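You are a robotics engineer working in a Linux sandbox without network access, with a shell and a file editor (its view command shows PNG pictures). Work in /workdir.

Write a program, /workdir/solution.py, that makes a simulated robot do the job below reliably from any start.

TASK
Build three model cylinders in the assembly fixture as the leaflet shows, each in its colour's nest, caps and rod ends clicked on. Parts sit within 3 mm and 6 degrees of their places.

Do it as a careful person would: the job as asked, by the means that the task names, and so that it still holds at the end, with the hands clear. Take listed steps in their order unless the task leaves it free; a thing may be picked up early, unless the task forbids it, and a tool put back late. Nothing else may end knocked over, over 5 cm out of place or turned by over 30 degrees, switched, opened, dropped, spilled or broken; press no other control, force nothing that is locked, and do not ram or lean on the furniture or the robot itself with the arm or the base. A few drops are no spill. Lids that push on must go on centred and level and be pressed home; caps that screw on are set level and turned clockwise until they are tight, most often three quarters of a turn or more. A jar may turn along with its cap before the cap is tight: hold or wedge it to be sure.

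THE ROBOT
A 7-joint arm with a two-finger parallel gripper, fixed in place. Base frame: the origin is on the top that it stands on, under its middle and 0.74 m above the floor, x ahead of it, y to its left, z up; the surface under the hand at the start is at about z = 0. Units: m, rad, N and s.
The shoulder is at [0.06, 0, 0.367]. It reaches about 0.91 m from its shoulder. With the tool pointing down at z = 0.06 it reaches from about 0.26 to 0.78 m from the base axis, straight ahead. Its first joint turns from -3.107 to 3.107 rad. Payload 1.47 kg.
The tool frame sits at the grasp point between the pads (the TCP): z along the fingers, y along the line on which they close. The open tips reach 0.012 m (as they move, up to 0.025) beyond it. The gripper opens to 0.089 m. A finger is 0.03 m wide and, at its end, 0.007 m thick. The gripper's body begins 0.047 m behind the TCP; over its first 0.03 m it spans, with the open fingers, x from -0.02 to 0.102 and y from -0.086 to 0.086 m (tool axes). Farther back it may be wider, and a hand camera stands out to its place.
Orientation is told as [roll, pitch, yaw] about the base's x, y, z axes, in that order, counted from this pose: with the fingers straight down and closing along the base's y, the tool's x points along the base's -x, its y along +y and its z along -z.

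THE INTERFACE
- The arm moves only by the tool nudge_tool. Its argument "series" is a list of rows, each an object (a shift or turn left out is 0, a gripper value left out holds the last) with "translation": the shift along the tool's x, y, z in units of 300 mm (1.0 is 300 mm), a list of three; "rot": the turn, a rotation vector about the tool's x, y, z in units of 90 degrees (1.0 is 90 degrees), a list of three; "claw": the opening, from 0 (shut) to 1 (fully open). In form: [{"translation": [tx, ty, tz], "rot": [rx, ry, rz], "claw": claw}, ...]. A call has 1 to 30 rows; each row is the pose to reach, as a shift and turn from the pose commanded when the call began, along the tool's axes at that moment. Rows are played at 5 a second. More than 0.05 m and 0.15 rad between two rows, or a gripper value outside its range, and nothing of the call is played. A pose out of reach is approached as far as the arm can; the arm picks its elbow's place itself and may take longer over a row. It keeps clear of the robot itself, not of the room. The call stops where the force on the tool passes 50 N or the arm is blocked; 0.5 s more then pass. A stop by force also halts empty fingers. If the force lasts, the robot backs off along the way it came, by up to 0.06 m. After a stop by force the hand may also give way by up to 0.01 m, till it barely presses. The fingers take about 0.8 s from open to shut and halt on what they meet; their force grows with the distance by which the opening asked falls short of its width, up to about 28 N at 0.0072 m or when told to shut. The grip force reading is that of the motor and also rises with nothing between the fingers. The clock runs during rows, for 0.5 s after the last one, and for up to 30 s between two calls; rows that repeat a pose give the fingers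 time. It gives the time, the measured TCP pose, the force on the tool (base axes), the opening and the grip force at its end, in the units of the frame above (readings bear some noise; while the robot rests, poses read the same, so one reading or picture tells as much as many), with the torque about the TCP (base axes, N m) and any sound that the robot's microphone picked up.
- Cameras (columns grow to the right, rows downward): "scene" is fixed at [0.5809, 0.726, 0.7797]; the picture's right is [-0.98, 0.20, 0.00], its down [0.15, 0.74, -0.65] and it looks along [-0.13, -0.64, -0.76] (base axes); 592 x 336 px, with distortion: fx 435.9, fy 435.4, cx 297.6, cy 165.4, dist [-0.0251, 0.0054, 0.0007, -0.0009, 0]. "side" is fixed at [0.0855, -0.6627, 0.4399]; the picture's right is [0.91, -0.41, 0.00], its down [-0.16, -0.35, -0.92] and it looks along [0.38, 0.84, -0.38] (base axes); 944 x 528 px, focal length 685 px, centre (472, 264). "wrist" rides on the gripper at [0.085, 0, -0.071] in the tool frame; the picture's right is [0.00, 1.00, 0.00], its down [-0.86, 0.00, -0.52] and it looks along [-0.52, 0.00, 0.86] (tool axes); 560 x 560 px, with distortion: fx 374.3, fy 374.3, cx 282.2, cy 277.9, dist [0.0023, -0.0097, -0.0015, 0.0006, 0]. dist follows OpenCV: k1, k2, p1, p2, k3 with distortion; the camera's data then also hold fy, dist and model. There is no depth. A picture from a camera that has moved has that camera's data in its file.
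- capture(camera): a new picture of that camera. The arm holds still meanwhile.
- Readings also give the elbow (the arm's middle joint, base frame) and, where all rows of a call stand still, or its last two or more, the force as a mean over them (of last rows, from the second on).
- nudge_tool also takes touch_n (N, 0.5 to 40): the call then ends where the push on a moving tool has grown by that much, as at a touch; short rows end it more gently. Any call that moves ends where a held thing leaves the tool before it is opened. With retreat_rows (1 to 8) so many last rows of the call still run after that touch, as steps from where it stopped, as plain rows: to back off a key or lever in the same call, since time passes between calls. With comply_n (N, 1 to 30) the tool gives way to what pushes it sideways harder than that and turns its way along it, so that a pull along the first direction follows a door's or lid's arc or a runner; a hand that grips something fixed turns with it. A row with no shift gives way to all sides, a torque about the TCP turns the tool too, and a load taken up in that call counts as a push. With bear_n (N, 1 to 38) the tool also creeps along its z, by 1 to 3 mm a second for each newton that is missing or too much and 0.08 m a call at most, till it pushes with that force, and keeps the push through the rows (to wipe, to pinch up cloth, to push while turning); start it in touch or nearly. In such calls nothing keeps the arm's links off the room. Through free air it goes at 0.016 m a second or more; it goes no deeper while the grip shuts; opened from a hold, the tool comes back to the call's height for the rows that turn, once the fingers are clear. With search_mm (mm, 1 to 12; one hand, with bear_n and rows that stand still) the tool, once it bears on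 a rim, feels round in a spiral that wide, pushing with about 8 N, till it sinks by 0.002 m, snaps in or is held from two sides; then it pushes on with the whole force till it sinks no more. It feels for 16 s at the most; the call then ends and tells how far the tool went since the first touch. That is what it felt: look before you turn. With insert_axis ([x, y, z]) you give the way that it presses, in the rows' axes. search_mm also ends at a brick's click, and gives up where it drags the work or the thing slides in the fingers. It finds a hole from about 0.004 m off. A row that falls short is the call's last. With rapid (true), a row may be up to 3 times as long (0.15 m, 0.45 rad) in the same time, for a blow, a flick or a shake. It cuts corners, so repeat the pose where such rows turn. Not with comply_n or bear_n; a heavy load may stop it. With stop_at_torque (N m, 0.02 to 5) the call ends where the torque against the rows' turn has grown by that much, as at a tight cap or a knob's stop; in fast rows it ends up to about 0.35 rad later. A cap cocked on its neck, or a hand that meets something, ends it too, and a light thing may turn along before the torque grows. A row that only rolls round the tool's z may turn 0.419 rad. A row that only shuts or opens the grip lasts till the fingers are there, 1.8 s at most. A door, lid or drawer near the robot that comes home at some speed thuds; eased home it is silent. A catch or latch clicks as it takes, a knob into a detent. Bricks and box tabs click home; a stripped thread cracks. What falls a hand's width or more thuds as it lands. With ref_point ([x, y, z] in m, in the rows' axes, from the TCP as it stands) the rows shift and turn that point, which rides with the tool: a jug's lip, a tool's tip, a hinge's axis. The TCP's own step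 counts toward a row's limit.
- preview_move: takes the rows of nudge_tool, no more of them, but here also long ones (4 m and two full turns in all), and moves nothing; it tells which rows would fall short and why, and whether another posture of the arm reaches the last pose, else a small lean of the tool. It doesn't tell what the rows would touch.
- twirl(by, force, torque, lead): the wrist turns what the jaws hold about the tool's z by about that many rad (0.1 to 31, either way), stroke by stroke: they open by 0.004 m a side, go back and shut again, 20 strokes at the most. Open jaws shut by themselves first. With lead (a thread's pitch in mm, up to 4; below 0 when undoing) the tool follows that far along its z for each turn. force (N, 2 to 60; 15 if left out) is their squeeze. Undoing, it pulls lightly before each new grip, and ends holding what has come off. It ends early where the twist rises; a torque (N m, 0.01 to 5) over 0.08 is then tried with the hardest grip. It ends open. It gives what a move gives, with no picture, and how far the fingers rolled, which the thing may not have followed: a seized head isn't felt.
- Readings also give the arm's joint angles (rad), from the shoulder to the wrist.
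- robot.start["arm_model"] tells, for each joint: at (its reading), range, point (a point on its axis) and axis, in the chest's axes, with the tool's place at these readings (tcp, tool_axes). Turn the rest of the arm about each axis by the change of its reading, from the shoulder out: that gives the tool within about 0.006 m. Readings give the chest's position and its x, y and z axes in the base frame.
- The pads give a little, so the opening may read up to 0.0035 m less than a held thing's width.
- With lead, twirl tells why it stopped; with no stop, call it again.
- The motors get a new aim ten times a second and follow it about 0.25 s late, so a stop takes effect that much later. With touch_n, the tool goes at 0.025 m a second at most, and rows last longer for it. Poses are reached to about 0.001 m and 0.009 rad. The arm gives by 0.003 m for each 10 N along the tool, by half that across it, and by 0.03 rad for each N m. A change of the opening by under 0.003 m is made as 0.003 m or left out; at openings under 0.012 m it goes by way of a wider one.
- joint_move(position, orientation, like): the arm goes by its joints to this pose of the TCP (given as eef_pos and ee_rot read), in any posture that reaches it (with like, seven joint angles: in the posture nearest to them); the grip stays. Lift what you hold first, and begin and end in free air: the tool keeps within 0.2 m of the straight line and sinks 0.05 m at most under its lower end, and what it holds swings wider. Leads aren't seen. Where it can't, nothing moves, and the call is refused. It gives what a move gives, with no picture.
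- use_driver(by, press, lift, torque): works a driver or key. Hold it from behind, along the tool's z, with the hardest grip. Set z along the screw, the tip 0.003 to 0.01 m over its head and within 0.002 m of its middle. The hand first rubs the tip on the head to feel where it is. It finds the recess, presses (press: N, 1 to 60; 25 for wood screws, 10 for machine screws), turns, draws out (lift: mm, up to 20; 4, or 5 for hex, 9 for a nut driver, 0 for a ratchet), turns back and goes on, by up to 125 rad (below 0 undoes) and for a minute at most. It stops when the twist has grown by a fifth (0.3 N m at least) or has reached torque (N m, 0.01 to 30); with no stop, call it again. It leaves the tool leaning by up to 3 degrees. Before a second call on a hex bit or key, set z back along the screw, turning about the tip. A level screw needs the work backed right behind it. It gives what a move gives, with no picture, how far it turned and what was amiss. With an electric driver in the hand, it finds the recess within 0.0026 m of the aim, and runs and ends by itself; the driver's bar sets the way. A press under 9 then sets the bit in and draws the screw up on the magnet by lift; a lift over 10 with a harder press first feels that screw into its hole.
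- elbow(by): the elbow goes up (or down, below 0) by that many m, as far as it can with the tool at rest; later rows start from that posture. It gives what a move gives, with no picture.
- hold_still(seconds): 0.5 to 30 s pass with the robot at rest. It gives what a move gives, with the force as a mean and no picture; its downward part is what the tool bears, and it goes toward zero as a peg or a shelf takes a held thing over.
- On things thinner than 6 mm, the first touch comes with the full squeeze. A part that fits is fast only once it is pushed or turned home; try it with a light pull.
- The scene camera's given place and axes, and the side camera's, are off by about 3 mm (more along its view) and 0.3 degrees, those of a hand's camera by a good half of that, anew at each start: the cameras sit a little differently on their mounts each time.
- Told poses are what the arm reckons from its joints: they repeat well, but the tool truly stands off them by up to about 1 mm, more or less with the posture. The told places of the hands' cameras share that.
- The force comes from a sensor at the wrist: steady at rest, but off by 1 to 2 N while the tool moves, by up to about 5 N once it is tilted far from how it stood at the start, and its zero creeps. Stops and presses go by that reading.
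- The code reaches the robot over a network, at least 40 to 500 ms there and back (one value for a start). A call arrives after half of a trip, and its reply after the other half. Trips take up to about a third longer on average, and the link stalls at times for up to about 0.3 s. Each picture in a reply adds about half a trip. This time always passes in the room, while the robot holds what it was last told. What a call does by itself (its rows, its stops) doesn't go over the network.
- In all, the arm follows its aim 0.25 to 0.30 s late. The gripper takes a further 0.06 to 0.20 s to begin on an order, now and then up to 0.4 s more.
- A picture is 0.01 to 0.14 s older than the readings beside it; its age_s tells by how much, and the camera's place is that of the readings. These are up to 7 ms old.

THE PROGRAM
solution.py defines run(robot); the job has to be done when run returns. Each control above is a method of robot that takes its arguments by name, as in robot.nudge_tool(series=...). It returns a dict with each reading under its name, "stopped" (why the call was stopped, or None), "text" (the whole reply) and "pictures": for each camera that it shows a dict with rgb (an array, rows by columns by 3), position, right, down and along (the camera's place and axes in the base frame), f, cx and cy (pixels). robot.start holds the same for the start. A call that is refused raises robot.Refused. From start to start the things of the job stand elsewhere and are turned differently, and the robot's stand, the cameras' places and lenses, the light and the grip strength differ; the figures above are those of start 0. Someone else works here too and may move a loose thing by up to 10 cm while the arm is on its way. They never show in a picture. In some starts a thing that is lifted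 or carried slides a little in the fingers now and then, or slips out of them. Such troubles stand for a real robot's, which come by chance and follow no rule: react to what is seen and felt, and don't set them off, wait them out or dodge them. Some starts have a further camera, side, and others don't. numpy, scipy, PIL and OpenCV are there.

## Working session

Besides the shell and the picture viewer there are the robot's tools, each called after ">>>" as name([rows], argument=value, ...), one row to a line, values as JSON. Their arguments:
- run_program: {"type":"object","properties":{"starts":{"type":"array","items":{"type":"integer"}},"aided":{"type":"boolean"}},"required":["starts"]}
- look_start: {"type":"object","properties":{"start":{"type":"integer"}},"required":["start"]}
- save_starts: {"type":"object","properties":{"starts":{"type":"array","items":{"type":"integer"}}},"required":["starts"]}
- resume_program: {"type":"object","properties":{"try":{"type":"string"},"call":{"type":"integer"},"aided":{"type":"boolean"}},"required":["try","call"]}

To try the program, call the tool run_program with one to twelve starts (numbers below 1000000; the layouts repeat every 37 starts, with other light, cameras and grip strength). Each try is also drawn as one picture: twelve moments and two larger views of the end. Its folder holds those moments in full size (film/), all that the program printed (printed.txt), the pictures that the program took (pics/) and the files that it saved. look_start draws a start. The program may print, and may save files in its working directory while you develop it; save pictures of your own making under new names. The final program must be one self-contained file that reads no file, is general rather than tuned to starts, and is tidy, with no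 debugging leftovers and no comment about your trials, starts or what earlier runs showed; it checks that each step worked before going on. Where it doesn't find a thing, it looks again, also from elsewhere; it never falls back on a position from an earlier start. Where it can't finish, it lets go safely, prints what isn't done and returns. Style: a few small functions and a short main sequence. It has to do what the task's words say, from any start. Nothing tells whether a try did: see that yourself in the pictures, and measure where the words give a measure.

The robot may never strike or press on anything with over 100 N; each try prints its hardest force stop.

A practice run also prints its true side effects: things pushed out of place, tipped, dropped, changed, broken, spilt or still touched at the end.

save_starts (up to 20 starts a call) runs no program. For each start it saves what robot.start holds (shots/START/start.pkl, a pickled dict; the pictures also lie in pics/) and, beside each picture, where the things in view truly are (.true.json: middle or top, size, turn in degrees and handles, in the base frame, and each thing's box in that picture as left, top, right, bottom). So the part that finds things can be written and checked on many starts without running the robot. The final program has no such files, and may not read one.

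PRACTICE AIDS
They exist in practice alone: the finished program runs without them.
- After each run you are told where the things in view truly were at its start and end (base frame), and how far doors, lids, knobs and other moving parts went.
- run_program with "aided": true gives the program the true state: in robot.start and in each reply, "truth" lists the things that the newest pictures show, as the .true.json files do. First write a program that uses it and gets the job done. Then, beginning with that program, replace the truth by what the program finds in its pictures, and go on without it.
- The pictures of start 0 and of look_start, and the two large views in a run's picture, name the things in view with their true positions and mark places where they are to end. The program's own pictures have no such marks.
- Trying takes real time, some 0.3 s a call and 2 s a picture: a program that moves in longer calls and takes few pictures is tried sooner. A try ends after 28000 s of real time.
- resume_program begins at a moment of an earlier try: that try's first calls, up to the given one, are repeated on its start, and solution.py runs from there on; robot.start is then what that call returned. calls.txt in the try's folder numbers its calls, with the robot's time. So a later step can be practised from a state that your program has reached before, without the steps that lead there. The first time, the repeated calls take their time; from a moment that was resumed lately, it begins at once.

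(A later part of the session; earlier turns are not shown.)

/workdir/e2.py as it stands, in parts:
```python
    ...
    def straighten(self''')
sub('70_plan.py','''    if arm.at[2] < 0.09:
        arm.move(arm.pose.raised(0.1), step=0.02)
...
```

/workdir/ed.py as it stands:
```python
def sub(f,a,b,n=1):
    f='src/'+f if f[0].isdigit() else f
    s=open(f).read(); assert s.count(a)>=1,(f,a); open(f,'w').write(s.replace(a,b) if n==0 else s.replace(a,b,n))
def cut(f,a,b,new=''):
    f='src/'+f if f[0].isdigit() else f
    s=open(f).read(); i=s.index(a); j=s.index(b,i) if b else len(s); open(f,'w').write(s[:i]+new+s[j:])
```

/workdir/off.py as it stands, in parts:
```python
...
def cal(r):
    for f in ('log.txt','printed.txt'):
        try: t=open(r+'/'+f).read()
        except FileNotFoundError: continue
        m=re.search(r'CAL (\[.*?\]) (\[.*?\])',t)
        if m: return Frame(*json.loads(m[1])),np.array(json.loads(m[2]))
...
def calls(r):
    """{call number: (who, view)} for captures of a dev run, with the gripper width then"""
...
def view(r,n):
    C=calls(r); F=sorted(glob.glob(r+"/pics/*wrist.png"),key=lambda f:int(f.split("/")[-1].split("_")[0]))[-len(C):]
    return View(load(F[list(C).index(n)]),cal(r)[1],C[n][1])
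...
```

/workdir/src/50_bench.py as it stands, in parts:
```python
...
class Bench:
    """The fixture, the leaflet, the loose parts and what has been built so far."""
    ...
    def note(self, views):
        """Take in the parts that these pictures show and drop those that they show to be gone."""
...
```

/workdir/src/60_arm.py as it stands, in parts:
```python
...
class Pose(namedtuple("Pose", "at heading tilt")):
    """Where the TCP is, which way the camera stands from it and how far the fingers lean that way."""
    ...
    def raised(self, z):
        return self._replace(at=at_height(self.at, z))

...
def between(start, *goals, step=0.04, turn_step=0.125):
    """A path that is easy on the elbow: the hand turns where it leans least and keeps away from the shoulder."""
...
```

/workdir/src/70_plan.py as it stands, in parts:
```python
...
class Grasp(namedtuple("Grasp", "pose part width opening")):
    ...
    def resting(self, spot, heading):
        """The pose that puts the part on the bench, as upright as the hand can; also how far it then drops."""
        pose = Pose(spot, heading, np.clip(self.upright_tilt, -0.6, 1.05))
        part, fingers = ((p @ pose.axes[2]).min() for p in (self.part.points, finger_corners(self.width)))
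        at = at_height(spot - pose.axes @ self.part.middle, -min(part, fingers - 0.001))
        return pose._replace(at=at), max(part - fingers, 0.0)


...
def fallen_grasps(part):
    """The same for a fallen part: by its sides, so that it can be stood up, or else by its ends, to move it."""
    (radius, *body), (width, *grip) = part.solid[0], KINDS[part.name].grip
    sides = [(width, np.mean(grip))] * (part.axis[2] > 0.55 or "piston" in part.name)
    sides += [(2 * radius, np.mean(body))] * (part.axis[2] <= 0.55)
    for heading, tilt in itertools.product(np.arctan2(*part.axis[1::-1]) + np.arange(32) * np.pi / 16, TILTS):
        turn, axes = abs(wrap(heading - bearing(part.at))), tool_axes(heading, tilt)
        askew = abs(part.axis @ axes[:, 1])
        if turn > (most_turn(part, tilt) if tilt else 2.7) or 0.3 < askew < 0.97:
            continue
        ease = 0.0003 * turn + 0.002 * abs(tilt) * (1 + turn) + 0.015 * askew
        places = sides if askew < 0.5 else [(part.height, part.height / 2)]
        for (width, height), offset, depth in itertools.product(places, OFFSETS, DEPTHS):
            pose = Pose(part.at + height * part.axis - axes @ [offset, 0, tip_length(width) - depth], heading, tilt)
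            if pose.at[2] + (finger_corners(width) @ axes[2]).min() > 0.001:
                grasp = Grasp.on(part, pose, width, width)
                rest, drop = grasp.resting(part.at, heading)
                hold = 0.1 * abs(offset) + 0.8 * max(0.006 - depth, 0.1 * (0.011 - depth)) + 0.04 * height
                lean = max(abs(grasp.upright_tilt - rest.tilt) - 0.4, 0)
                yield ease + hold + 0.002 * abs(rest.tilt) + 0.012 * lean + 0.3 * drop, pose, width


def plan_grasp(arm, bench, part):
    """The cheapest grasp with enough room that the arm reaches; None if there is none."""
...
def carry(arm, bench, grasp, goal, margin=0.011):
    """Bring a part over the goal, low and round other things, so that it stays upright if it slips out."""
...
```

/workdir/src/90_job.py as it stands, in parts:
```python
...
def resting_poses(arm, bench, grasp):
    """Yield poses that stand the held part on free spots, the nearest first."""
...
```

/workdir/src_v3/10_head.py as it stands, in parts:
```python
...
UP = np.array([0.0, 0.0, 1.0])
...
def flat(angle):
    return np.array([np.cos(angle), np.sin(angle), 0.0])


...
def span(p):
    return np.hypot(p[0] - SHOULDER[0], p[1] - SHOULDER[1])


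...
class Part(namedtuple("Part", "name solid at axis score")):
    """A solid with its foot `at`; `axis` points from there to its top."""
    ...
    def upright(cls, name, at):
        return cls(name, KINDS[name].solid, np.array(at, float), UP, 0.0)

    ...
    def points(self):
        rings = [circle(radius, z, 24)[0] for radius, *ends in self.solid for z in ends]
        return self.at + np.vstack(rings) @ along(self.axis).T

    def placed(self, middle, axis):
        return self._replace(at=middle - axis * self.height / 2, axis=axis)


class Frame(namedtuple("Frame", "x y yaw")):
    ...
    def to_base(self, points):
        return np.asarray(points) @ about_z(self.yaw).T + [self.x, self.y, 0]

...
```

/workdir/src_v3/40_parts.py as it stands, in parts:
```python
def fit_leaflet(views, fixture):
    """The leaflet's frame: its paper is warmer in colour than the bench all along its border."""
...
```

>>> run_program(starts=[0,14,15,16,17,18,19,7,10], aided=true)

```text
start 0: the program crashed; ended at 476 s after 253 calls; force stops 0; side effects: none; picture: runs/030_start0/film.png
truly, at the start (base frame, m): red housing middle [0.704, 0.234, 0.013], turned -140.0 degrees; large piston middle [0.358, 0.404, 0.024], turned -178.0 degrees; short spring middle [0.233, -0.001, 0.006], turned -58.0 degrees; black housing middle [0.528, 0.289, 0.013], turned -172.0 degrees; small piston middle [0.41, 0.202, 0.024], turned 101.0 degrees; short spring middle [0.755, 0.185, 0.006], turned -48.0 degrees; silver housing middle [0.57, 0.09, 0.013], turned -150.0 degrees; large piston middle [0.613, 0.243, 0.024], turned 103.0 degrees; short spring middle [0.353, 0.224, 0.006], turned -114.0 degrees; blue cap middle [0.505, 0.017, 0.006], turned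 -101.0 degrees; rod end middle [0.155, -0.121, 0.009], turned -47.0 degrees; blue cap middle [0.346, -0.039, 0.006], turned 166.0 degrees; rod end middle [0.448, -0.071, 0.009], turned 144.0 degrees; blue cap middle [0.388, -0.137, 0.006], turned -88.0 degrees; rod end middle [0.296, 0.081, 0.009], turned 173.0 degrees
truly, at the end (base frame, m): red housing middle [0.493, 0.178, 0.022], turned 153.0 degrees; large piston middle [0.387, 0.072, 0.037], turned 80.0 degrees; short spring middle [0.493, 0.178, 0.025], turned -107.0 degrees; black housing middle [0.44, 0.125, 0.022], turned 112.0 degrees; small piston middle [0.44, 0.124, 0.037], turned 26.0 degrees; short spring middle [0.441, 0.125, 0.025], turned -114.0 degrees; silver housing middle [0.387, 0.073, 0.022], turned 157.0 degrees; large piston middle [0.493, 0.178, 0.037], turned 35.0 degrees; short spring middle [0.355, 0.183, 0.008], turned -79.0 degrees; blue cap middle [0.505, 0.017, 0.006], turned -101.0 degrees; rod end middle [0.155, -0.121, 0.009], turned -47.0 degrees; blue cap middle [0.346, -0.039, 0.006], turned 166.0 degrees; rod end middle [0.448, -0.071, 0.009], turned 144.0 degrees; blue cap middle [0.388, -0.137, 0.006], turned -88.0 degrees; rod end middle [0.296, 0.081, 0.009], turned 173.0 degrees; leaflet middle [0.662, -0.096, 0.133], turned -135.0 degrees
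Traceback (most recent call last):
  File "solution.py", line 1288, in run
    _run(LOG)
    ~~~~^^^^^
  File "solution.py", line 1240, in run
    build_in(arm, bench, *to_do[0])
    ~~~~~~~~^^^^^^^^^^^^^^^^^^^^^^^
  File "solution.py", line 1199, in build_in
    felt, place = bring(arm, bench, part, goal, bench.built[index])
                  ~~~~~^^^^^^^^^^^^^^^^^^^^^^^^^^^^^^^^^^^^^^^^^^^^
  File "solution.py", line 1153, in bring
    grasp = pick(arm, bench, part)
  File "solution.py", line 1076, in pick
    grasp = plan_grasp(arm, bench, part)
  File "solution.py", line 899, in plan_grasp
    grasps = [(cost + GAP - gap, pose, width, width + gap) for cost, pose, width in grasps for gap in (GAP, GAP / 2)]
                                                                                    ^^^^^^
  File "solution.py", line 877, in fallen_grasps
    sides += [(2 * radius, np.mean(body))] * (part.axis[2] <= 0.55)
             ~~~~~~~~~~~~~~~~~~~~~~~~~~~~~~^~~~~~~~~~~~~~~~~~~~~~~~
TypeError: can't multiply sequence by non-int of type 'numpy.bool'

start 14: the program crashed; ended at 577 s after 313 calls; force stops 0; side effects: cy knob is still touched; picture: runs/030_start14/film.png
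truly, at the start (base frame, m): red housing middle [0.339, 0.162, 0.013], turned 128.0 degrees; large piston middle [0.697, 0.239, 0.024], turned -63.0 degrees; short spring middle [0.591, 0.112, 0.006], turned 150.0 degrees; black housing middle [0.507, 0.24, 0.013], turned -139.0 degrees; small piston middle [0.664, 0.154, 0.024], turned 148.0 degrees; short spring middle [0.587, -0.056, 0.006], turned -6.0 degrees; silver housing middle [0.633, 0.067, 0.013], turned 47.0 degrees; large piston middle [0.567, 0.37, 0.024], turned 180.0 degrees; short spring middle [0.463, 0.211, 0.006], turned -22.0 degrees; blue cap middle [0.275, -0.155, 0.006], turned -133.0 degrees; rod end middle [0.389, 0.089, 0.009], turned 82.0 degrees; blue cap middle [0.26, -0.023, 0.006], turned -166.0 degrees; rod end middle [0.481, 0.014, 0.009], turned -86.0 degrees; blue cap middle [0.385, -0.147, 0.006], turned -50.0 degrees; rod end middle [0.175, -0.047, 0.009], turned 75.0 degrees
truly, at the end (base frame, m): red housing middle [0.529, 0.143, 0.022], turned 53.0 degrees; large piston middle [0.529, 0.142, 0.037], turned -132.0 degrees; short spring middle [0.423, 0.036, 0.025], turned 135.0 degrees; black housing middle [0.475, 0.09, 0.022], turned 116.0 degrees; small piston middle [0.475, 0.09, 0.037], turned 102.0 degrees; silver housing middle [0.422, 0.037, 0.022], turned -5.0 degrees; large piston middle [0.422, 0.037, 0.037], turned 97.0 degrees; short spring middle [0.529, 0.141, 0.025], turned -97.0 degrees; blue cap middle [0.476, 0.09, 0.038], turned -133.0 degrees; rod end middle [0.389, 0.089, 0.036], turned 83.0 degrees; blue cap middle [0.529, 0.143, 0.038], turned 157.0 degrees; rod end middle [0.475, 0.09, 0.061], turned -86.0 degrees; blue cap middle [0.422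, 0.037, 0.037], turned -73.0 degrees; rod end middle [0.529, 0.143, 0.062], turned 55.0 degrees; leaflet middle [0.697, -0.131, 0.133], turned -135.0 degrees
Traceback (most recent call last):
  File "solution.py", line 1288, in run
    _run(LOG)
    ~~~~^^^^^
  File "solution.py", line 1240, in run
    build_in(arm, bench, *to_do[0])
    ~~~~~~~~^^^^^^^^^^^^^^^^^^^^^^^
  File "solution.py", line 1199, in build_in
    felt, place = bring(arm, bench, part, goal, bench.built[index])
                  ~~~~~^^^^^^^^^^^^^^^^^^^^^^^^^^^^^^^^^^^^^^^^^^^^
  File "solution.py", line 1156, in bring
    if part.stands and not grasp.pose.tilt and insert(arm, bench, grasp, goal, stack):
                                               ~~~~~~^^^^^^^^^^^^^^^^^^^^^^^^^^^^^^^^
  File "solution.py", line 1138, in insert
    if not carry(arm, bench, grasp, pose):
           ~~~~~^^^^^^^^^^^^^^^^^^^^^^^^^
  File "solution.py", line 950, in carry
    return arm.rise(heights[0]) and arm.glide(*path, step=0.025) and holds(arm, grasp)
           ~~~~~~~~^^^^^^^^^^^^
  File "solution.py", line 781, in rise
    return z < self.at[2] + 0.005 or self.move(self.pose.raised(z), step=0.005 if self.pose.tilt < -0.1 else 0.015)
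                                     ~~~~~~~~~^^^^^^^^^^^^^^^^^^^^^^^^^^^^^^^^^^^^^^^^^^^^^^^^^^^^^^^^^^^^^^^^^^^^^
  File "solution.py", line 762, in move
    reply = self.robot.nudge_tool(series=rows, **options)
  File "solution.py", line 1260, in call
    if name == 'nudge_tool' and sys._getframe(3).f_code.co_name == 'carry' and sys._getframe(4).f_code.co_name == 'insert' and np.allclose(sys._getframe(1).f_locals['batch'][-1].at, sys._getframe(2).f_locals['path'][-1].at):
                                                                                                                                                                                      ~~~~~~~~~~~~~~~~~~~~~~~~~^^^^^^^^
KeyError: "local variable ''path'' is not defined"

start 15: the program ran to its end; ended at 704 s after 386 calls; force stops 0; side effects: none; picture: runs/030_start15/film.png
truly, at the start (base frame, m): red housing middle [0.345, 0.41, 0.013], turned 164.0 degrees; large piston middle [0.488, 0.006, 0.024], turned -41.0 degrees; short spring middle [0.554, 0.009, 0.006], turned -44.0 degrees; black housing middle [0.774, 0.354, 0.013], turned 105.0 degrees; small piston middle [0.587, 0.377, 0.024], turned 108.0 degrees; short spring middle [0.432, 0.277, 0.006], turned 172.0 degrees; silver housing middle [0.654, 0.265, 0.013], turned 0.0 degrees; large piston middle [0.56, 0.284, 0.024], turned 96.0 degrees; short spring middle [0.364, 0.334, 0.006], turned 54.0 degrees; blue cap middle [0.375, -0.226, 0.006], turned 52.0 degrees; rod end middle [0.316, -0.154, 0.009], turned 18.0 degrees; blue cap middle [0.165, -0.16, 0.006], turned -65.0 degrees; rod end middle [0.399, -0.032, 0.009], turned 144.0 degrees; blue cap middle [0.257, -0.009, 0.006], turned 139.0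 degrees; rod end middle [0.279, 0.164, 0.009], turned 82.0 degrees
truly, at the end (base frame, m): red housing middle [0.493, 0.178, 0.022], turned 67.0 degrees; large piston middle [0.493, 0.178, 0.037], turned -84.0 degrees; short spring middle [0.492, 0.177, 0.025], turned -76.0 degrees; black housing middle [0.441, 0.125, 0.022], turned 1.0 degrees; small piston middle [0.441, 0.125, 0.037], turned 26.0 degrees; short spring middle [0.441, 0.125, 0.025], turned 100.0 degrees; silver housing middle [0.388, 0.072, 0.022], turned -76.0 degrees; large piston middle [0.388, 0.072, 0.037], turned 21.0 degrees; short spring middle [0.388, 0.073, 0.025], turned -39.0 degrees; blue cap middle [0.388, 0.072, 0.037], turned 44.0 degrees; rod end middle [0.493, 0.178, 0.062], turned 2.0 degrees; blue cap middle [0.493, 0.178, 0.037], turned -46.0 degrees; rod end middle [0.388, 0.072, 0.061], turned 106.0 degrees; blue cap middle [0.441, 0.125, 0.037], turned 94.0 degrees; rod end middle [0.441, 0.125, 0.061], turned 0.0 degrees; leaflet middle [0.662, -0.096, 0.133], turned -135.0 degrees
All three cylinders are built.

start 16: the program ran to its end; ended at 826 s after 388 calls; force stops 0; side effects: none; picture: runs/030_start16/film.png
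truly, at the start (base frame, m): red housing middle [0.468, 0.303, 0.013], turned 40.0 degrees; large piston middle [0.767, 0.327, 0.024], turned 20.0 degrees; short spring middle [0.659, 0.259, 0.006], turned -21.0 degrees; black housing middle [0.837, 0.158, 0.013], turned 87.0 degrees; small piston middle [0.736, 0.207, 0.024], turned -49.0 degrees; short spring middle [0.623, 0.091, 0.006], turned -133.0 degrees; silver housing middle [0.533, 0.414, 0.013], turned 18.0 degrees; large piston middle [0.602, 0.335, 0.024], turned -109.0 degrees; short spring middle [0.323, 0.206, 0.006], turned 61.0 degrees; blue cap middle [0.319, -0.052, 0.006], turned -95.0 degrees; rod end middle [0.206, -0.014, 0.009], turned 76.0 degrees; blue cap middle [0.415, -0.03, 0.006], turned 72.0 degrees; rod end middle [0.346, -0.111, 0.009], turned -144.0 degrees; blue cap middle [0.294, 0.067, 0.006], turned -128.0 degrees; rod end middle [0.379, 0.128, 0.009], turned -176.0 degrees
truly, at the end (base frame, m): red housing middle [0.564, 0.178, 0.022], turned -43.0 degrees; large piston middle [0.564, 0.178, 0.037], turned -39.0 degrees; short spring middle [0.51, 0.125, 0.025], turned -61.0 degrees; black housing middle [0.511, 0.125, 0.022], turned 69.0 degrees; small piston middle [0.511, 0.125, 0.037], turned -94.0 degrees; short spring middle [0.457, 0.072, 0.025], turned 166.0 degrees; silver housing middle [0.457, 0.072, 0.022], turned -65.0 degrees; large piston middle [0.457, 0.072, 0.037], turned 177.0 degrees; short spring middle [0.564, 0.178, 0.025], turned -10.0 degrees; blue cap middle [0.457, 0.072, 0.037], turned -125.0 degrees; rod end middle [0.457, 0.072, 0.061], turned 35.0 degrees; blue cap middle [0.511, 0.125, 0.037], turned 39.0 degrees; rod end middle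 [0.564, 0.178, 0.061], turned -166.0 degrees; blue cap middle [0.564, 0.178, 0.037], turned 171.0 degrees; rod end middle [0.511, 0.125, 0.061], turned 118.0 degrees; leaflet middle [0.698, -0.092, 0.133], turned -134.0 degrees
All three cylinders are built.

start 17: the program crashed; ended at 164 s after 89 calls; force stops 0; side effects: cy housing is still touched; picture: runs/030_start17/film.png
truly, at the start (base frame, m): red housing middle [0.616, 0.304, 0.013], turned -16.0 degrees; large piston middle [0.502, 0.384, 0.024], turned 143.0 degrees; short spring middle [0.4, 0.281, 0.006], turned 105.0 degrees; black housing middle [0.811, 0.22, 0.013], turned -97.0 degrees; small piston middle [0.519, 0.321, 0.024], turned 162.0 degrees; short spring middle [0.369, 0.218, 0.006], turned -132.0 degrees; silver housing middle [0.661, 0.217, 0.013], turned 23.0 degrees; large piston middle [0.431, 0.331, 0.024], turned 111.0 degrees; short spring middle [0.528, 0.179, 0.006], turned 43.0 degrees; blue cap middle [0.435, 0.036, 0.006], turned -152.0 degrees; rod end middle [0.321, -0.051, 0.009], turned 85.0 degrees; blue cap middle [0.215, 0.148, 0.006], turned 115.0 degrees; rod end middle [0.301, 0.204, 0.009], turned 123.0 degrees; blue cap middle [0.29, 0.321, 0.006], turned -165.0 degrees; rod end middle [0.396, -0.016, 0.009], turned -36.0 degrees; leaflet middle [0.599, -0.066, 0.133], turned -133.0 degrees
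truly, at the end (base frame, m): red housing middle [0.458, 0.214, 0.022], turned -91.0 degrees; large piston middle [0.502, 0.384, 0.024], turned 143.0 degrees; short spring middle [0.4, 0.281, 0.006], turned 105.0 degrees; black housing middle [0.646, 0.289, 0.039], turned -85.0 degrees; small piston middle [0.519, 0.321, 0.024], turned 162.0 degrees; short spring middle [0.369, 0.218, 0.006], turned -132.0 degrees; silver housing middle [0.661, 0.217, 0.013], turned 23.0 degrees; large piston middle [0.431, 0.331, 0.024], turned 111.0 degrees; short spring middle [0.528, 0.179, 0.006], turned 43.0 degrees; blue cap middle [0.435, 0.036, 0.006], turned -152.0 degrees; rod end middle [0.321, -0.051, 0.009], turned 85.0 degrees; blue cap middle [0.215, 0.148, 0.006], turned 115.0 degrees; rod end middle [0.301, 0.204, 0.009], turned 123.0 degrees; blue cap middle [0.29, 0.321, 0.006], turned -165.0 degrees; rod end middle [0.396, -0.016, 0.009], turned -36.0 degrees; leaflet middle [0.599, -0.066, 0.133], turned -133.0 degrees
Traceback (most recent call last):
  File "solution.py", line 1288, in run
    _run(LOG)
    ~~~~^^^^^
  File "solution.py", line 1240, in run
    build_in(arm, bench, *to_do[0])
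    ~~~~~~~~^^^^^^^^^^^^^^^^^^^^^^^
  File "solution.py", line 1199, in build_in
    felt, place = bring(arm, bench, part, goal, bench.built[index])
                  ~~~~~^^^^^^^^^^^^^^^^^^^^^^^^^^^^^^^^^^^^^^^^^^^^
  File "solution.py", line 1156, in bring
    if part.stands and not grasp.pose.tilt and insert(arm, bench, grasp, goal, stack):
                                               ~~~~~~^^^^^^^^^^^^^^^^^^^^^^^^^^^^^^^^
  File "solution.py", line 1138, in insert
    if not carry(arm, bench, grasp, pose):
           ~~~~~^^^^^^^^^^^^^^^^^^^^^^^^^
  File "solution.py", line 950, in carry
    return arm.rise(heights[0]) and arm.glide(*path, step=0.025) and holds(arm, grasp)
           ~~~~~~~~^^^^^^^^^^^^
  File "solution.py", line 781, in rise
    return z < self.at[2] + 0.005 or self.move(self.pose.raised(z), step=0.005 if self.pose.tilt < -0.1 else 0.015)
                                     ~~~~~~~~~^^^^^^^^^^^^^^^^^^^^^^^^^^^^^^^^^^^^^^^^^^^^^^^^^^^^^^^^^^^^^^^^^^^^^
  File "solution.py", line 762, in move
    reply = self.robot.nudge_tool(series=rows, **options)
  File "solution.py", line 1260, in call
    if name == 'nudge_tool' and sys._getframe(3).f_code.co_name == 'carry' and sys._getframe(4).f_code.co_name == 'insert' and np.allclose(sys._getframe(1).f_locals['batch'][-1].at, sys._getframe(2).f_locals['path'][-1].at):
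                                                                                                                                                                                      ~~~~~~~~~~~~~~~~~~~~~~~~~^^^^^^^^
KeyError: "local variable ''path'' is not defined"

start 18: the program crashed; ended at 672 s after 321 calls; force stops 0; side effects: cy knob is still touched; picture: runs/030_start18/film.png
truly, at the start (base frame, m): red housing middle [0.391, -0.377, 0.013], turned 157.0 degrees; large piston middle [0.649, -0.281, 0.024], turned 15.0 degrees; short spring middle [0.656, -0.375, 0.006], turned -138.0 degrees; black housing middle [0.38, -0.056, 0.013], turned -124.0 degrees; small piston middle [0.318, -0.142, 0.024], turned 36.0 degrees; short spring middle [0.594, -0.275, 0.006], turned -123.0 degrees; silver housing middle [0.534, -0.167, 0.013], turned -128.0 degrees; large piston middle [0.226, -0.297, 0.024], turned -156.0 degrees; short spring middle [0.361, -0.322, 0.006], turned 10.0 degrees; blue cap middle [0.141, -0.366, 0.006], turned -121.0 degrees; rod end middle [0.151, 0.011, 0.009], turned -28.0 degrees; blue cap middle [0.106, -0.224, 0.006], turned 126.0 degrees; rod end middle [0.193, -0.035, 0.009], turned 23.0 degrees; blue cap middle [0.003, -0.4, 0.006], turned 35.0 degrees; rod end middle [0.318, -0.283, 0.009], turned -75.0 degrees
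truly, at the end (base frame, m): red housing middle [0.424, -0.223, 0.022], turned 121.0 degrees; large piston middle [0.274, -0.223, 0.037], turned -53.0 degrees; short spring middle [0.425, -0.224, 0.025], turned 163.0 degrees; black housing middle [0.349, -0.223, 0.022], turned 154.0 degrees; small piston middle [0.349, -0.222, 0.037], turned -23.0 degrees; short spring middle [0.35, -0.223, 0.025], turned 175.0 degrees; silver housing middle [0.274, -0.223, 0.022], turned 165.0 degrees; large piston middle [0.425, -0.223, 0.037], turned -168.0 degrees; short spring middle [0.274, -0.223, 0.025], turned -34.0 degrees; blue cap middle [0.424, -0.223, 0.037], turned -135.0 degrees; rod end middle [0.151, 0.011, 0.009], turned -28.0 degrees; blue cap middle [0.349, -0.223, 0.037], turned 112.0 degrees; rod end middle [0.425, -0.223, 0.061], turned -54.0 degrees; blue cap middle [0.274, -0.223, 0.037], turned 42.0 degrees; rod end middle [0.318, -0.283, 0.035], turned -75.0 degrees; leaflet middle [0.27, -0.53, 0.133], turned 179.0 degrees
Traceback (most recent call last):
  File "solution.py", line 1288, in run
    _run(LOG)
    ~~~~^^^^^
  File "solution.py", line 1240, in run
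    build_in(arm, bench, *to_do[0])
    ~~~~~~~~^^^^^^^^^^^^^^^^^^^^^^^
  File "solution.py", line 1199, in build_in
    felt, place = bring(arm, bench, part, goal, bench.built[index])
                  ~~~~~^^^^^^^^^^^^^^^^^^^^^^^^^^^^^^^^^^^^^^^^^^^^
  File "solution.py", line 1156, in bring
    if part.stands and not grasp.pose.tilt and insert(arm, bench, grasp, goal, stack):
                                               ~~~~~~^^^^^^^^^^^^^^^^^^^^^^^^^^^^^^^^
  File "solution.py", line 1138, in insert
    if not carry(arm, bench, grasp, pose):
           ~~~~~^^^^^^^^^^^^^^^^^^^^^^^^^
  File "solution.py", line 950, in carry
    return arm.rise(heights[0]) and arm.glide(*path, step=0.025) and holds(arm, grasp)
           ~~~~~~~~^^^^^^^^^^^^
  File "solution.py", line 781, in rise
    return z < self.at[2] + 0.005 or self.move(self.pose.raised(z), step=0.005 if self.pose.tilt < -0.1 else 0.015)
                                     ~~~~~~~~~^^^^^^^^^^^^^^^^^^^^^^^^^^^^^^^^^^^^^^^^^^^^^^^^^^^^^^^^^^^^^^^^^^^^^
  File "solution.py", line 762, in move
    reply = self.robot.nudge_tool(series=rows, **options)
  File "solution.py", line 1260, in call
    if name == 'nudge_tool' and sys._getframe(3).f_code.co_name == 'carry' and sys._getframe(4).f_code.co_name == 'insert' and np.allclose(sys._getframe(1).f_locals['batch'][-1].at, sys._getframe(2).f_locals['path'][-1].at):
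                                                                                                                                                                                      ~~~~~~~~~~~~~~~~~~~~~~~~~^^^^^^^^
KeyError: "local variable ''path'' is not defined"

start 19: the program crashed; ended at 605 s after 322 calls; force stops 0; side effects: cy cap is still touched; picture: runs/030_start19/film.png
truly, at the start (base frame, m): red housing middle [0.704, 0.169, 0.013], turned 82.0 degrees; large piston middle [0.71, 0.262, 0.024], turned 155.0 degrees; short spring middle [0.56, 0.051, 0.006], turned -9.0 degrees; black housing middle [0.324, 0.259, 0.013], turned 28.0 degrees; small piston middle [0.47, 0.283, 0.024], turned -99.0 degrees; short spring middle [0.561, 0.12, 0.006], turned 17.0 degrees; silver housing middle [0.607, 0.25, 0.013], turned -146.0 degrees; large piston middle [0.428, 0.397, 0.024], turned -135.0 degrees; short spring middle [0.291, 0.002, 0.006], turned 126.0 degrees; blue cap middle [0.437, 0.215, 0.006], turned 14.0 degrees; rod end middle [0.368, -0.185, 0.009], turned 0.0 degrees; blue cap middle [0.353, 0.111, 0.006], turned 87.0 degrees; rod end middle [0.461, -0.048, 0.009], turned -32.0 degrees; blue cap middle [0.455, -0.256, 0.006], turned 43.0 degrees; rod end middle [0.287, -0.075, 0.009], turned -110.0 degrees; leaflet middle [0.682, -0.112, 0.133], turned -137.0 degrees
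truly, at the end (base frame, m): red housing middle [0.493, 0.108, 0.022], turned 22.0 degrees; large piston middle [0.492, 0.108, 0.037], turned 76.0 degrees; short spring middle [0.491, 0.109, 0.025], turned -60.0 degrees; black housing middle [0.44, 0.055, 0.022], turned -61.0 degrees; small piston middle [0.44, 0.055, 0.037], turned 178.0 degrees; short spring middle [0.388, 0.002, 0.025], turned -39.0 degrees; silver housing middle [0.388, 0.001, 0.022], turned 146.0 degrees; large piston middle [0.388, 0.001, 0.037], turned 135.0 degrees; short spring middle [0.44, 0.054, 0.025], turned 80.0 degrees; blue cap middle [0.493, 0.108, 0.037], turned -60.0 degrees; rod end middle [0.368, -0.185, 0.009], turned 0.0 degrees; blue cap middle [0.44, 0.055, 0.037], turned 19.0 degrees; rod end middle [0.461, -0.048, 0.009], turned -32.0 degrees; blue cap middle [0.456, -0.256, 0.032], turned 43.0 degrees; rod end middle [0.287, -0.075, 0.009], turned -110.0 degrees; leaflet middle [0.682, -0.112, 0.133], turned -137.0 degrees
Traceback (most recent call last):
  File "solution.py", line 1288, in run
    _run(LOG)
    ~~~~^^^^^
  File "solution.py", line 1240, in run
    build_in(arm, bench, *to_do[0])
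    ~~~~~~~~^^^^^^^^^^^^^^^^^^^^^^^
  File "solution.py", line 1199, in build_in
    felt, place = bring(arm, bench, part, goal, bench.built[index])
                  ~~~~~^^^^^^^^^^^^^^^^^^^^^^^^^^^^^^^^^^^^^^^^^^^^
  File "solution.py", line 1156, in bring
    if part.stands and not grasp.pose.tilt and insert(arm, bench, grasp, goal, stack):
                                               ~~~~~~^^^^^^^^^^^^^^^^^^^^^^^^^^^^^^^^
  File "solution.py", line 1138, in insert
    if not carry(arm, bench, grasp, pose):
           ~~~~~^^^^^^^^^^^^^^^^^^^^^^^^^
  File "solution.py", line 950, in carry
    return arm.rise(heights[0]) and arm.glide(*path, step=0.025) and holds(arm, grasp)
           ~~~~~~~~^^^^^^^^^^^^
  File "solution.py", line 781, in rise
    return z < self.at[2] + 0.005 or self.move(self.pose.raised(z), step=0.005 if self.pose.tilt < -0.1 else 0.015)
                                     ~~~~~~~~~^^^^^^^^^^^^^^^^^^^^^^^^^^^^^^^^^^^^^^^^^^^^^^^^^^^^^^^^^^^^^^^^^^^^^
  File "solution.py", line 762, in move
    reply = self.robot.nudge_tool(series=rows, **options)
  File "solution.py", line 1260, in call
    if name == 'nudge_tool' and sys._getframe(3).f_code.co_name == 'carry' and sys._getframe(4).f_code.co_name == 'insert' and np.allclose(sys._getframe(1).f_locals['batch'][-1].at, sys._getframe(2).f_locals['path'][-1].at):
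                                                                                                                                                                                      ~~~~~~~~~~~~~~~~~~~~~~~~~^^^^^^^^
KeyError: "local variable ''path'' is not defined"

start 7: the program ran to its end; ended at 835 s after 420 calls; force stops 0; side effects: none; picture: runs/030_start7/film.png
truly, at the start (base frame, m): red housing middle [0.721, 0.166, 0.013], turned -120.0 degrees; large piston middle [0.441, 0.197, 0.024], turned -159.0 degrees; short spring middle [0.602, 0.455, 0.006], turned -79.0 degrees; black housing middle [0.747, 0.387, 0.013], turned -13.0 degrees; small piston middle [0.736, 0.242, 0.024], turned 18.0 degrees; short spring middle [0.578, 0.032, 0.006], turned -10.0 degrees; silver housing middle [0.34, 0.068, 0.013], turned -29.0 degrees; large piston middle [0.843, 0.285, 0.024], turned 76.0 degrees; short spring middle [0.488, -0.024, 0.006], turned 3.0 degrees; blue cap middle [0.554, 0.242, 0.006], turned -160.0 degrees; rod end middle [0.345, -0.088, 0.009], turned -65.0 degrees; blue cap middle [0.321, 0.001, 0.006], turned -137.0 degrees; rod end middle [0.431, -0.141, 0.009], turned 91.0 degrees; blue cap middle [0.198, -0.033, 0.006], turned 151.0 degrees; rod end middle [0.399, 0.104, 0.009], turned 100.0 degrees
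truly, at the end (base frame, m): red housing middle [0.528, 0.143, 0.022], turned 151.0 degrees; large piston middle [0.529, 0.143, 0.037], turned 124.0 degrees; short spring middle [0.422, 0.036, 0.025], turned -154.0 degrees; black housing middle [0.476, 0.09, 0.022], turned -89.0 degrees; small piston middle [0.476, 0.09, 0.037], turned -50.0 degrees; silver housing middle [0.422, 0.037, 0.022], turned -59.0 degrees; large piston middle [0.422, 0.037, 0.037], turned 7.0 degrees; blue cap middle [0.476, 0.09, 0.037], turned 133.0 degrees; rod end middle [0.477, 0.09, 0.062], turned -94.0 degrees; blue cap middle [0.422, 0.037, 0.037], turned 178.0 degrees; rod end middle [0.422, 0.037, 0.061], turned 69.0 degrees; blue cap middle [0.528, 0.143, 0.037], turned 123.0 degrees; rod end middle [0.529, 0.143, 0.062], turned 91.0 degrees; leaflet middle [0.71, -0.083, 0.133], turned -135.0 degrees
All three cylinders are built.

start 10: the program crashed; ended at 618 s after 339 calls; force stops 0; side effects: cy knob is still touched; picture: runs/030_start10/film.png
truly, at the start (base frame, m): red housing middle [0.672, 0.099, 0.013], turned 159.0 degrees; large piston middle [0.614, 0.45, 0.024], turned -30.0 degrees; short spring middle [0.331, -0.119, 0.006], turned -107.0 degrees; black housing middle [0.729, 0.238, 0.013], turned -1.0 degrees; small piston middle [0.871, 0.22, 0.024], turned -36.0 degrees; short spring middle [0.671, 0.281, 0.006], turned 174.0 degrees; silver housing middle [0.554, 0.335, 0.013], turned 63.0 degrees; large piston middle [0.523, 0.403, 0.024], turned 124.0 degrees; short spring middle [0.545, 0.016, 0.006], turned -89.0 degrees; blue cap middle [0.351, 0.227, 0.006], turned -97.0 degrees; rod end middle [0.423, 0.197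, 0.009], turned -94.0 degrees; blue cap middle [0.457, -0.05, 0.006], turned -85.0 degrees; rod end middle [0.293, 0.034, 0.009], turned 41.0 degrees; blue cap middle [0.418, -0.121, 0.006], turned -177.0 degrees; rod end middle [0.5, 0.04, 0.009], turned 14.0 degrees
truly, at the end (base frame, m): red housing middle [0.564, 0.178, 0.022], turned 106.0 degrees; large piston middle [0.457, 0.072, 0.037], turned -113.0 degrees; short spring middle [0.564, 0.177, 0.025], turned -126.0 degrees; black housing middle [0.511, 0.125, 0.022], turned -77.0 degrees; small piston middle [0.511, 0.125, 0.037], turned -100.0 degrees; short spring middle [0.456, 0.071, 0.025], turned 97.0 degrees; silver housing middle [0.458, 0.072, 0.022], turned -19.0 degrees; large piston middle [0.564, 0.179, 0.037], turned 38.0 degrees; short spring middle [0.512, 0.125, 0.025], turned -136.0 degrees; blue cap middle [0.458, 0.072, 0.037], turned 180.0 degrees; rod end middle [0.565, 0.179, 0.062], turned -169.0 degrees; blue cap middle [0.511, 0.125, 0.037], turned -123.0 degrees; rod end middle [0.511, 0.125, 0.061], turned -12.0 degrees; blue cap middle [0.564, 0.178, 0.038], turned 146.0 degrees; rod end middle [0.5, 0.04, 0.035], turned 14.0 degrees; leaflet middle [0.732, -0.096, 0.133], turned -135.0 degrees
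Traceback (most recent call last):
  File "solution.py", line 1288, in run
    _run(LOG)
    ~~~~^^^^^
  File "solution.py", line 1240, in run
    build_in(arm, bench, *to_do[0])
    ~~~~~~~~^^^^^^^^^^^^^^^^^^^^^^^
  File "solution.py", line 1199, in build_in
    felt, place = bring(arm, bench, part, goal, bench.built[index])
                  ~~~~~^^^^^^^^^^^^^^^^^^^^^^^^^^^^^^^^^^^^^^^^^^^^
  File "solution.py", line 1156, in bring
    if part.stands and not grasp.pose.tilt and insert(arm, bench, grasp, goal, stack):
                                               ~~~~~~^^^^^^^^^^^^^^^^^^^^^^^^^^^^^^^^
  File "solution.py", line 1138, in insert
    if not carry(arm, bench, grasp, pose):
           ~~~~~^^^^^^^^^^^^^^^^^^^^^^^^^
  File "solution.py", line 950, in carry
    return arm.rise(heights[0]) and arm.glide(*path, step=0.025) and holds(arm, grasp)
           ~~~~~~~~^^^^^^^^^^^^
  File "solution.py", line 781, in rise
    return z < self.at[2] + 0.005 or self.move(self.pose.raised(z), step=0.005 if self.pose.tilt < -0.1 else 0.015)
                                     ~~~~~~~~~^^^^^^^^^^^^^^^^^^^^^^^^^^^^^^^^^^^^^^^^^^^^^^^^^^^^^^^^^^^^^^^^^^^^^
  File "solution.py", line 762, in move
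    reply = self.robot.nudge_tool(series=rows, **options)
  File "solution.py", line 1260, in call
    if name == 'nudge_tool' and sys._getframe(3).f_code.co_name == 'carry' and sys._getframe(4).f_code.co_name == 'insert' and np.allclose(sys._getframe(1).f_locals['batch'][-1].at, sys._getframe(2).f_locals['path'][-1].at):
                                                                                                                                                                                      ~~~~~~~~~~~~~~~~~~~~~~~~~^^^^^^^^
KeyError: "local variable ''path'' is not defined"
```

```bash
cd /workdir; cat > e3.py <<'EOF'
from ed import *
sub('dev.py',"sys._getframe(3).f_code.co_name == 'carry' and","sys._getframe(2).f_code.co_name == 'glide' and sys._getframe(3).f_code.co_name == 'carry' and")
sub('70_plan.py','''    sides = [(width, np.mean(grip))] * (part.axis[2] > 0.55 or "piston" in part.name)
    sides += [(2 * radius, np.mean(body))] * (part.axis[2] <= 0.55)
''','''    sides = [(width, np.mean(grip))] if part.axis[2] > 0.55 or "piston" in part.name else []
    sides += [(2 * radius, np.mean(body))] if part.axis[2] <= 0.55 else []
''')
EOF
python3 e3.py; cat > t35.py <<'EOF'
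"""planner on random lying parts"""
from off import *
import time,sys
class A:
    pose=Pose(np.array([.45,.1,.13]),0.,0.); at=pose.at; width=.05
    def reaches(s,*p): return True
    def rise(s,z): return True
    def glide(s,*p,**k): s.path=between(s.pose,*p); return True
R='runs/030_start16'; fr,mount=cal(R); C=calls(R); V=[view(R,k) for k in [k for k in C if 'survey' in C[k][0]][:8]]
B=Bench(fr); B.leaflet=fit_leaflet(V,fr); B.note(V); rng=np.random.default_rng(0)
for name in ['large piston','small piston','spring','cap','rod end','red housing']*3:
    a=rng.uniform(0,6.28); el={'large piston':-.25,'small piston':-.16,'cap':-1.57}.get(name,0.)
    p=Part.upright(name,[0,0,0]).placed(fr.to_base([rng.uniform(-.15,.15),rng.choice([-.075,.065]),0]),flat(a)*np.cos(el)+UP*np.sin(el)); p=p._replace(at=p.at-UP*p.points[:,2].min())
    arm=A(); t=time.time(); g=plan_grasp(arm,B,p); t1=time.time()-t
    if not g: print(name,'none',round(t1,1)); continue
    arm.pose=g.pose.raised(g.pose.at[2]+.027); arm.at=arm.pose.at; arm.width=g.width
    r=next(resting_poses(arm,B,g)); carry(arm,B,g,r,.02)
    print(name,'w',g.width,'open',round(g.opening,3),'tilt',g.pose.tilt,'turn %.2f upright %.2f'%(g.pose.turn,g.upright_tilt),'rest span %.2f z %.3f tilt %.2f'%(span(r.at),r.at[2],r.tilt),'drop %.4f'%g.resting(r.at,0)[1],len(arm.path),round(t1,1),round(time.time()-t,1))
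EOF
OMP_NUM_THREADS=1 python3 t35.py; for s in 0 14 15 16 18 19 7 10; do echo "== $s"; python3 ev.py 030_start$s; grep -h "left the tool" runs/030_start$s/log.txt | cut -c1-90; done; python3 el.py 030
```

```text
large piston w 0.01 open 0.022 tilt 0 turn -2.56 upright 1.83 rest span 0.58 z 0.038 tilt 1.05 drop 0.0000 32 0.6 1.0
== 0
   117 seated True 0.5076
   138 found [([0.2916,0.4259,0.0235],0,0.55)] true [([0.291,0.426,0.024],0)] next [(0, 0.35)]
   202 rest tilt 0.25
   216 found [([0.6961,0.1812,0.0052],0,0.42)] true [([0.696,0.182,0.006],0)] next []
   248 found [([0.355,0.1825,0.0084],86,0.34)] true [([0.355,0.183,0.008],90)] next []
239 t459.5 nudge move<carry<insert  p[0.3299, 0.1629, 0.0537] r[-0.003, -0.002, 2.812] F[0
== 14
   132 seated True 0.5483
   252 rest tilt -0.45
   266 found [([0.3057,-0.1369,0.0075],0,0.51)] true [([0.306,-0.137,0.009],0)] next []
200 t352.5 nudge move<click_on<build_in  p[0.5223, 0.1413, 0.0993] r[0.009, -0.009, 2.358]
219 t389.4 nudge move<click_on<build_in  p[0.4719, 0.0898, 0.0969] r[0.014, -0.005, 2.353]
238 t423.5 nudge move<click_on<build_in  p[0.4173, 0.0368, 0.1015] r[0.007, -0.009, 2.354]
== 15
   67 rest tilt 0.45
   83 found [([0.611,0.3237,0.0125],0,0.51)] true [([0.611,0.324,0.013],0)] next []
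   119 found [([0.6587,0.261,0.0125],0,0.62)] true [([0.659,0.261,0.013],0)] next []
   248 rest tilt -0.45
   263 found [([0.2711,-0.1862,0.0055],0,0.6)] true [([0.271,-0.186,0.006],0)] next []
107 t190.9 nudge move<rise<pick  p[0.6541, 0.2644, 0.061] r[-0.002, 0.004, -2.747] F[0.0, 
282 t520.8 nudge move<click_on<build_in  p[0.4883, 0.1767, 0.0987] r[0.014, -0.007, 2.358]
304 t556.6 nudge move<click_on<build_in  p[0.4359, 0.1235, 0.0963] r[0.012, -0.003, 2.353]
323 t592.4 nudge move<click_on<build_in  p[0.3817, 0.0705, 0.098] r[0.005, -0.007, 2.361] 
== 16
   69 rest tilt 0.65
   85 found [([0.6967,0.1673,0.0125],0,0.51)] true [([0.696,0.168,0.013],0)] next []
   126 rest tilt 0.45
   142 found [([0.6812,0.2096,0.0235],0,0.54)] true [([0.681,0.21,0.024],0)] next []
   192 seated True 0.4328
   353 rest tilt -0.3
   367 found [([0.3413,-0.0168,0.0075],0,0.47)] true [([0.341,-0.017,0.009],0)] next []
259 t535.9 nudge move<click_on<build_in  p[0.5592, 0.176, 0.0971] r[0.011, -0.009, 2.355] 
279 t576.4 nudge move<click_on<build_in  p[0.5057, 0.1232, 0.0952] r[0.014, -0.009, 2.354]
298 t616.6 nudge move<click_on<build_in  p[0.4521, 0.0712, 0.1008] r[0.016, -0.003, 2.354]
== 18
   114 found [([0.1349,-0.2727,0.0235],0,0.51)] true [([0.135,-0.272,0.024],0)] next [(0, 0.34)]
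   132 seated True 0.536
   145 seated True 0.5308
   165 seated True 0.5567
   280 rest tilt -0.3
   294 found [([0.33,-0.0837,0.0075],0,0.53)] true [([0.33,-0.083,0.009],0)] next []
252 t520.8 nudge move<click_on<build_in  p[0.3457, -0.2197, 0.0978] r[0.009, -0.004, 1.573
== 19
   80 found [([0.3904,0.0011,0.0215],68,0.19)] true [([0.607,0.25,0.013],0)] next []
   138 found [([0.7068,0.2627,0.0235],0,0.48)] true [([0.706,0.263,0.024],0)] next [(0, 0.29)]
   219 found [([0.4935,0.1083,0.0254],8,0.25)] true [([0.492,0.11,0.025],0)] next []
   247 found [([0.4927,0.1094,0.0256],4,0.29)] true [([0.492,0.11,0.025],0)] next []
   262 seated True 0.47
127 t225.4 nudge move<carry<insert  p[0.6594, 0.2354, 0.0789] r[-0.004, 0.005, 3.108] F[0.
295 t556.0 nudge move<click_on<build_in  p[0.4893, 0.1065, 0.1004] r[0.014, -0.009, 2.358]
313 t588.8 nudge move<click_on<build_in  p[0.4371, 0.0537, 0.0991] r[0.012, -0.007, 2.356]
== 7
   56 found [([0.6341,0.1144,0.0125],0,0.65)] true [([0.635,0.115,0.013],0)] next []
   81 rest tilt 0.45
   96 found [([0.6318,0.3303,0.0125],0,0.51)] true [([0.632,0.33,0.013],0)] next []
   143 seated True 0.492
   152 found [([0.4667,0.0882,0.0329],111,0.17)] true [([0.736,0.242,0.024],0)] next [(110, 0.16)]
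   199 rest tilt 0.65
   215 found [([0.6742,0.2315,0.0235],0,0.53)] true [([0.675,0.232,0.024],0)] next []
   287 rest tilt -0.3
   302 found [([0.3062,-0.1369,0.0055],0,0.6)] true [([0.307,-0.137,0.006],0)] next []
46 t79.1 nudge move<carry<insert  p[0.6152, 0.1045, 0.0594] r[-0.004, 0.002, 2.466] F[0.3,
324 t648.9 nudge move<click_on<build_in  p[0.523, 0.1412, 0.0983] r[0.014, -0.009, 2.356] 
== 10
   107 found [([0.5523,0.3513,0.0235],0,0.56)] true [([0.554,0.351,0.024],0)] next [(7, 0.17)]
   136 rest tilt 0.65
   151 found [([0.6956,0.1689,0.024],0,0.46)] true [([0.697,0.168,0.024],0)] next []
256 t465.8 nudge move<click_on<build_in  p[0.557, 0.1775, 0.0961] r[0.019, -0.01, 2.355] F
294 t537.7 nudge move<click_on<build_in  p[0.4534, 0.0724, 0.0961] r[0.014, -0.011, 2.358]
030_start0 back -0.130 @176 travel<pick | side -0.268 @181 carry<insert | miny -0.244 @179 minx -0.071 elbows 5
030_start10 back -0.077 @35 look_from<survey | side 0.074 @98 travel<look_round | miny -0.053 @195 minx -0.018 elbows 0
030_start14 back -0.077 @36 look_from<survey | side 0.073 @227 carry<insert | miny -0.085 @205 minx -0.019 elbows 0
030_start15 back -0.075 @36 look_from<survey | side 0.096 @246 pick<bring | miny -0.121 @251 minx -0.032 elbows 2
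030_start16 back -0.076 @34 look_from<survey | side 0.117 @57 travel<look_closely | miny -0.038 @304 minx -0.016 elbows 0
030_start17 back -0.080 @37 ghten<look_from<survey | side -0.069 @33 look_from<survey | miny -0.067 @39 minx -0.032 elbows 0
030_start18 back -0.078 @47 look_from<survey | side 0.092 @48 look_from<survey | miny -0.190 @257 minx -0.010 elbows 0
030_start19 back -0.081 @95 ghten<look_from<survey | side 0.099 @315 travel<look_closely | miny -0.107 @320 minx -0.051 elbows 0
030_start7 back -0.082 @166 look_from<survey | side 0.090 @104 carry<insert | miny -0.076 @290 minx -0.024 elbows 0Traceback (most recent call last):
  File "/workdir/t35.py", line 17, in <module>
    r=next(resting_poses(arm,B,g)); carry(arm,B,g,r,.02)
StopIteration
```

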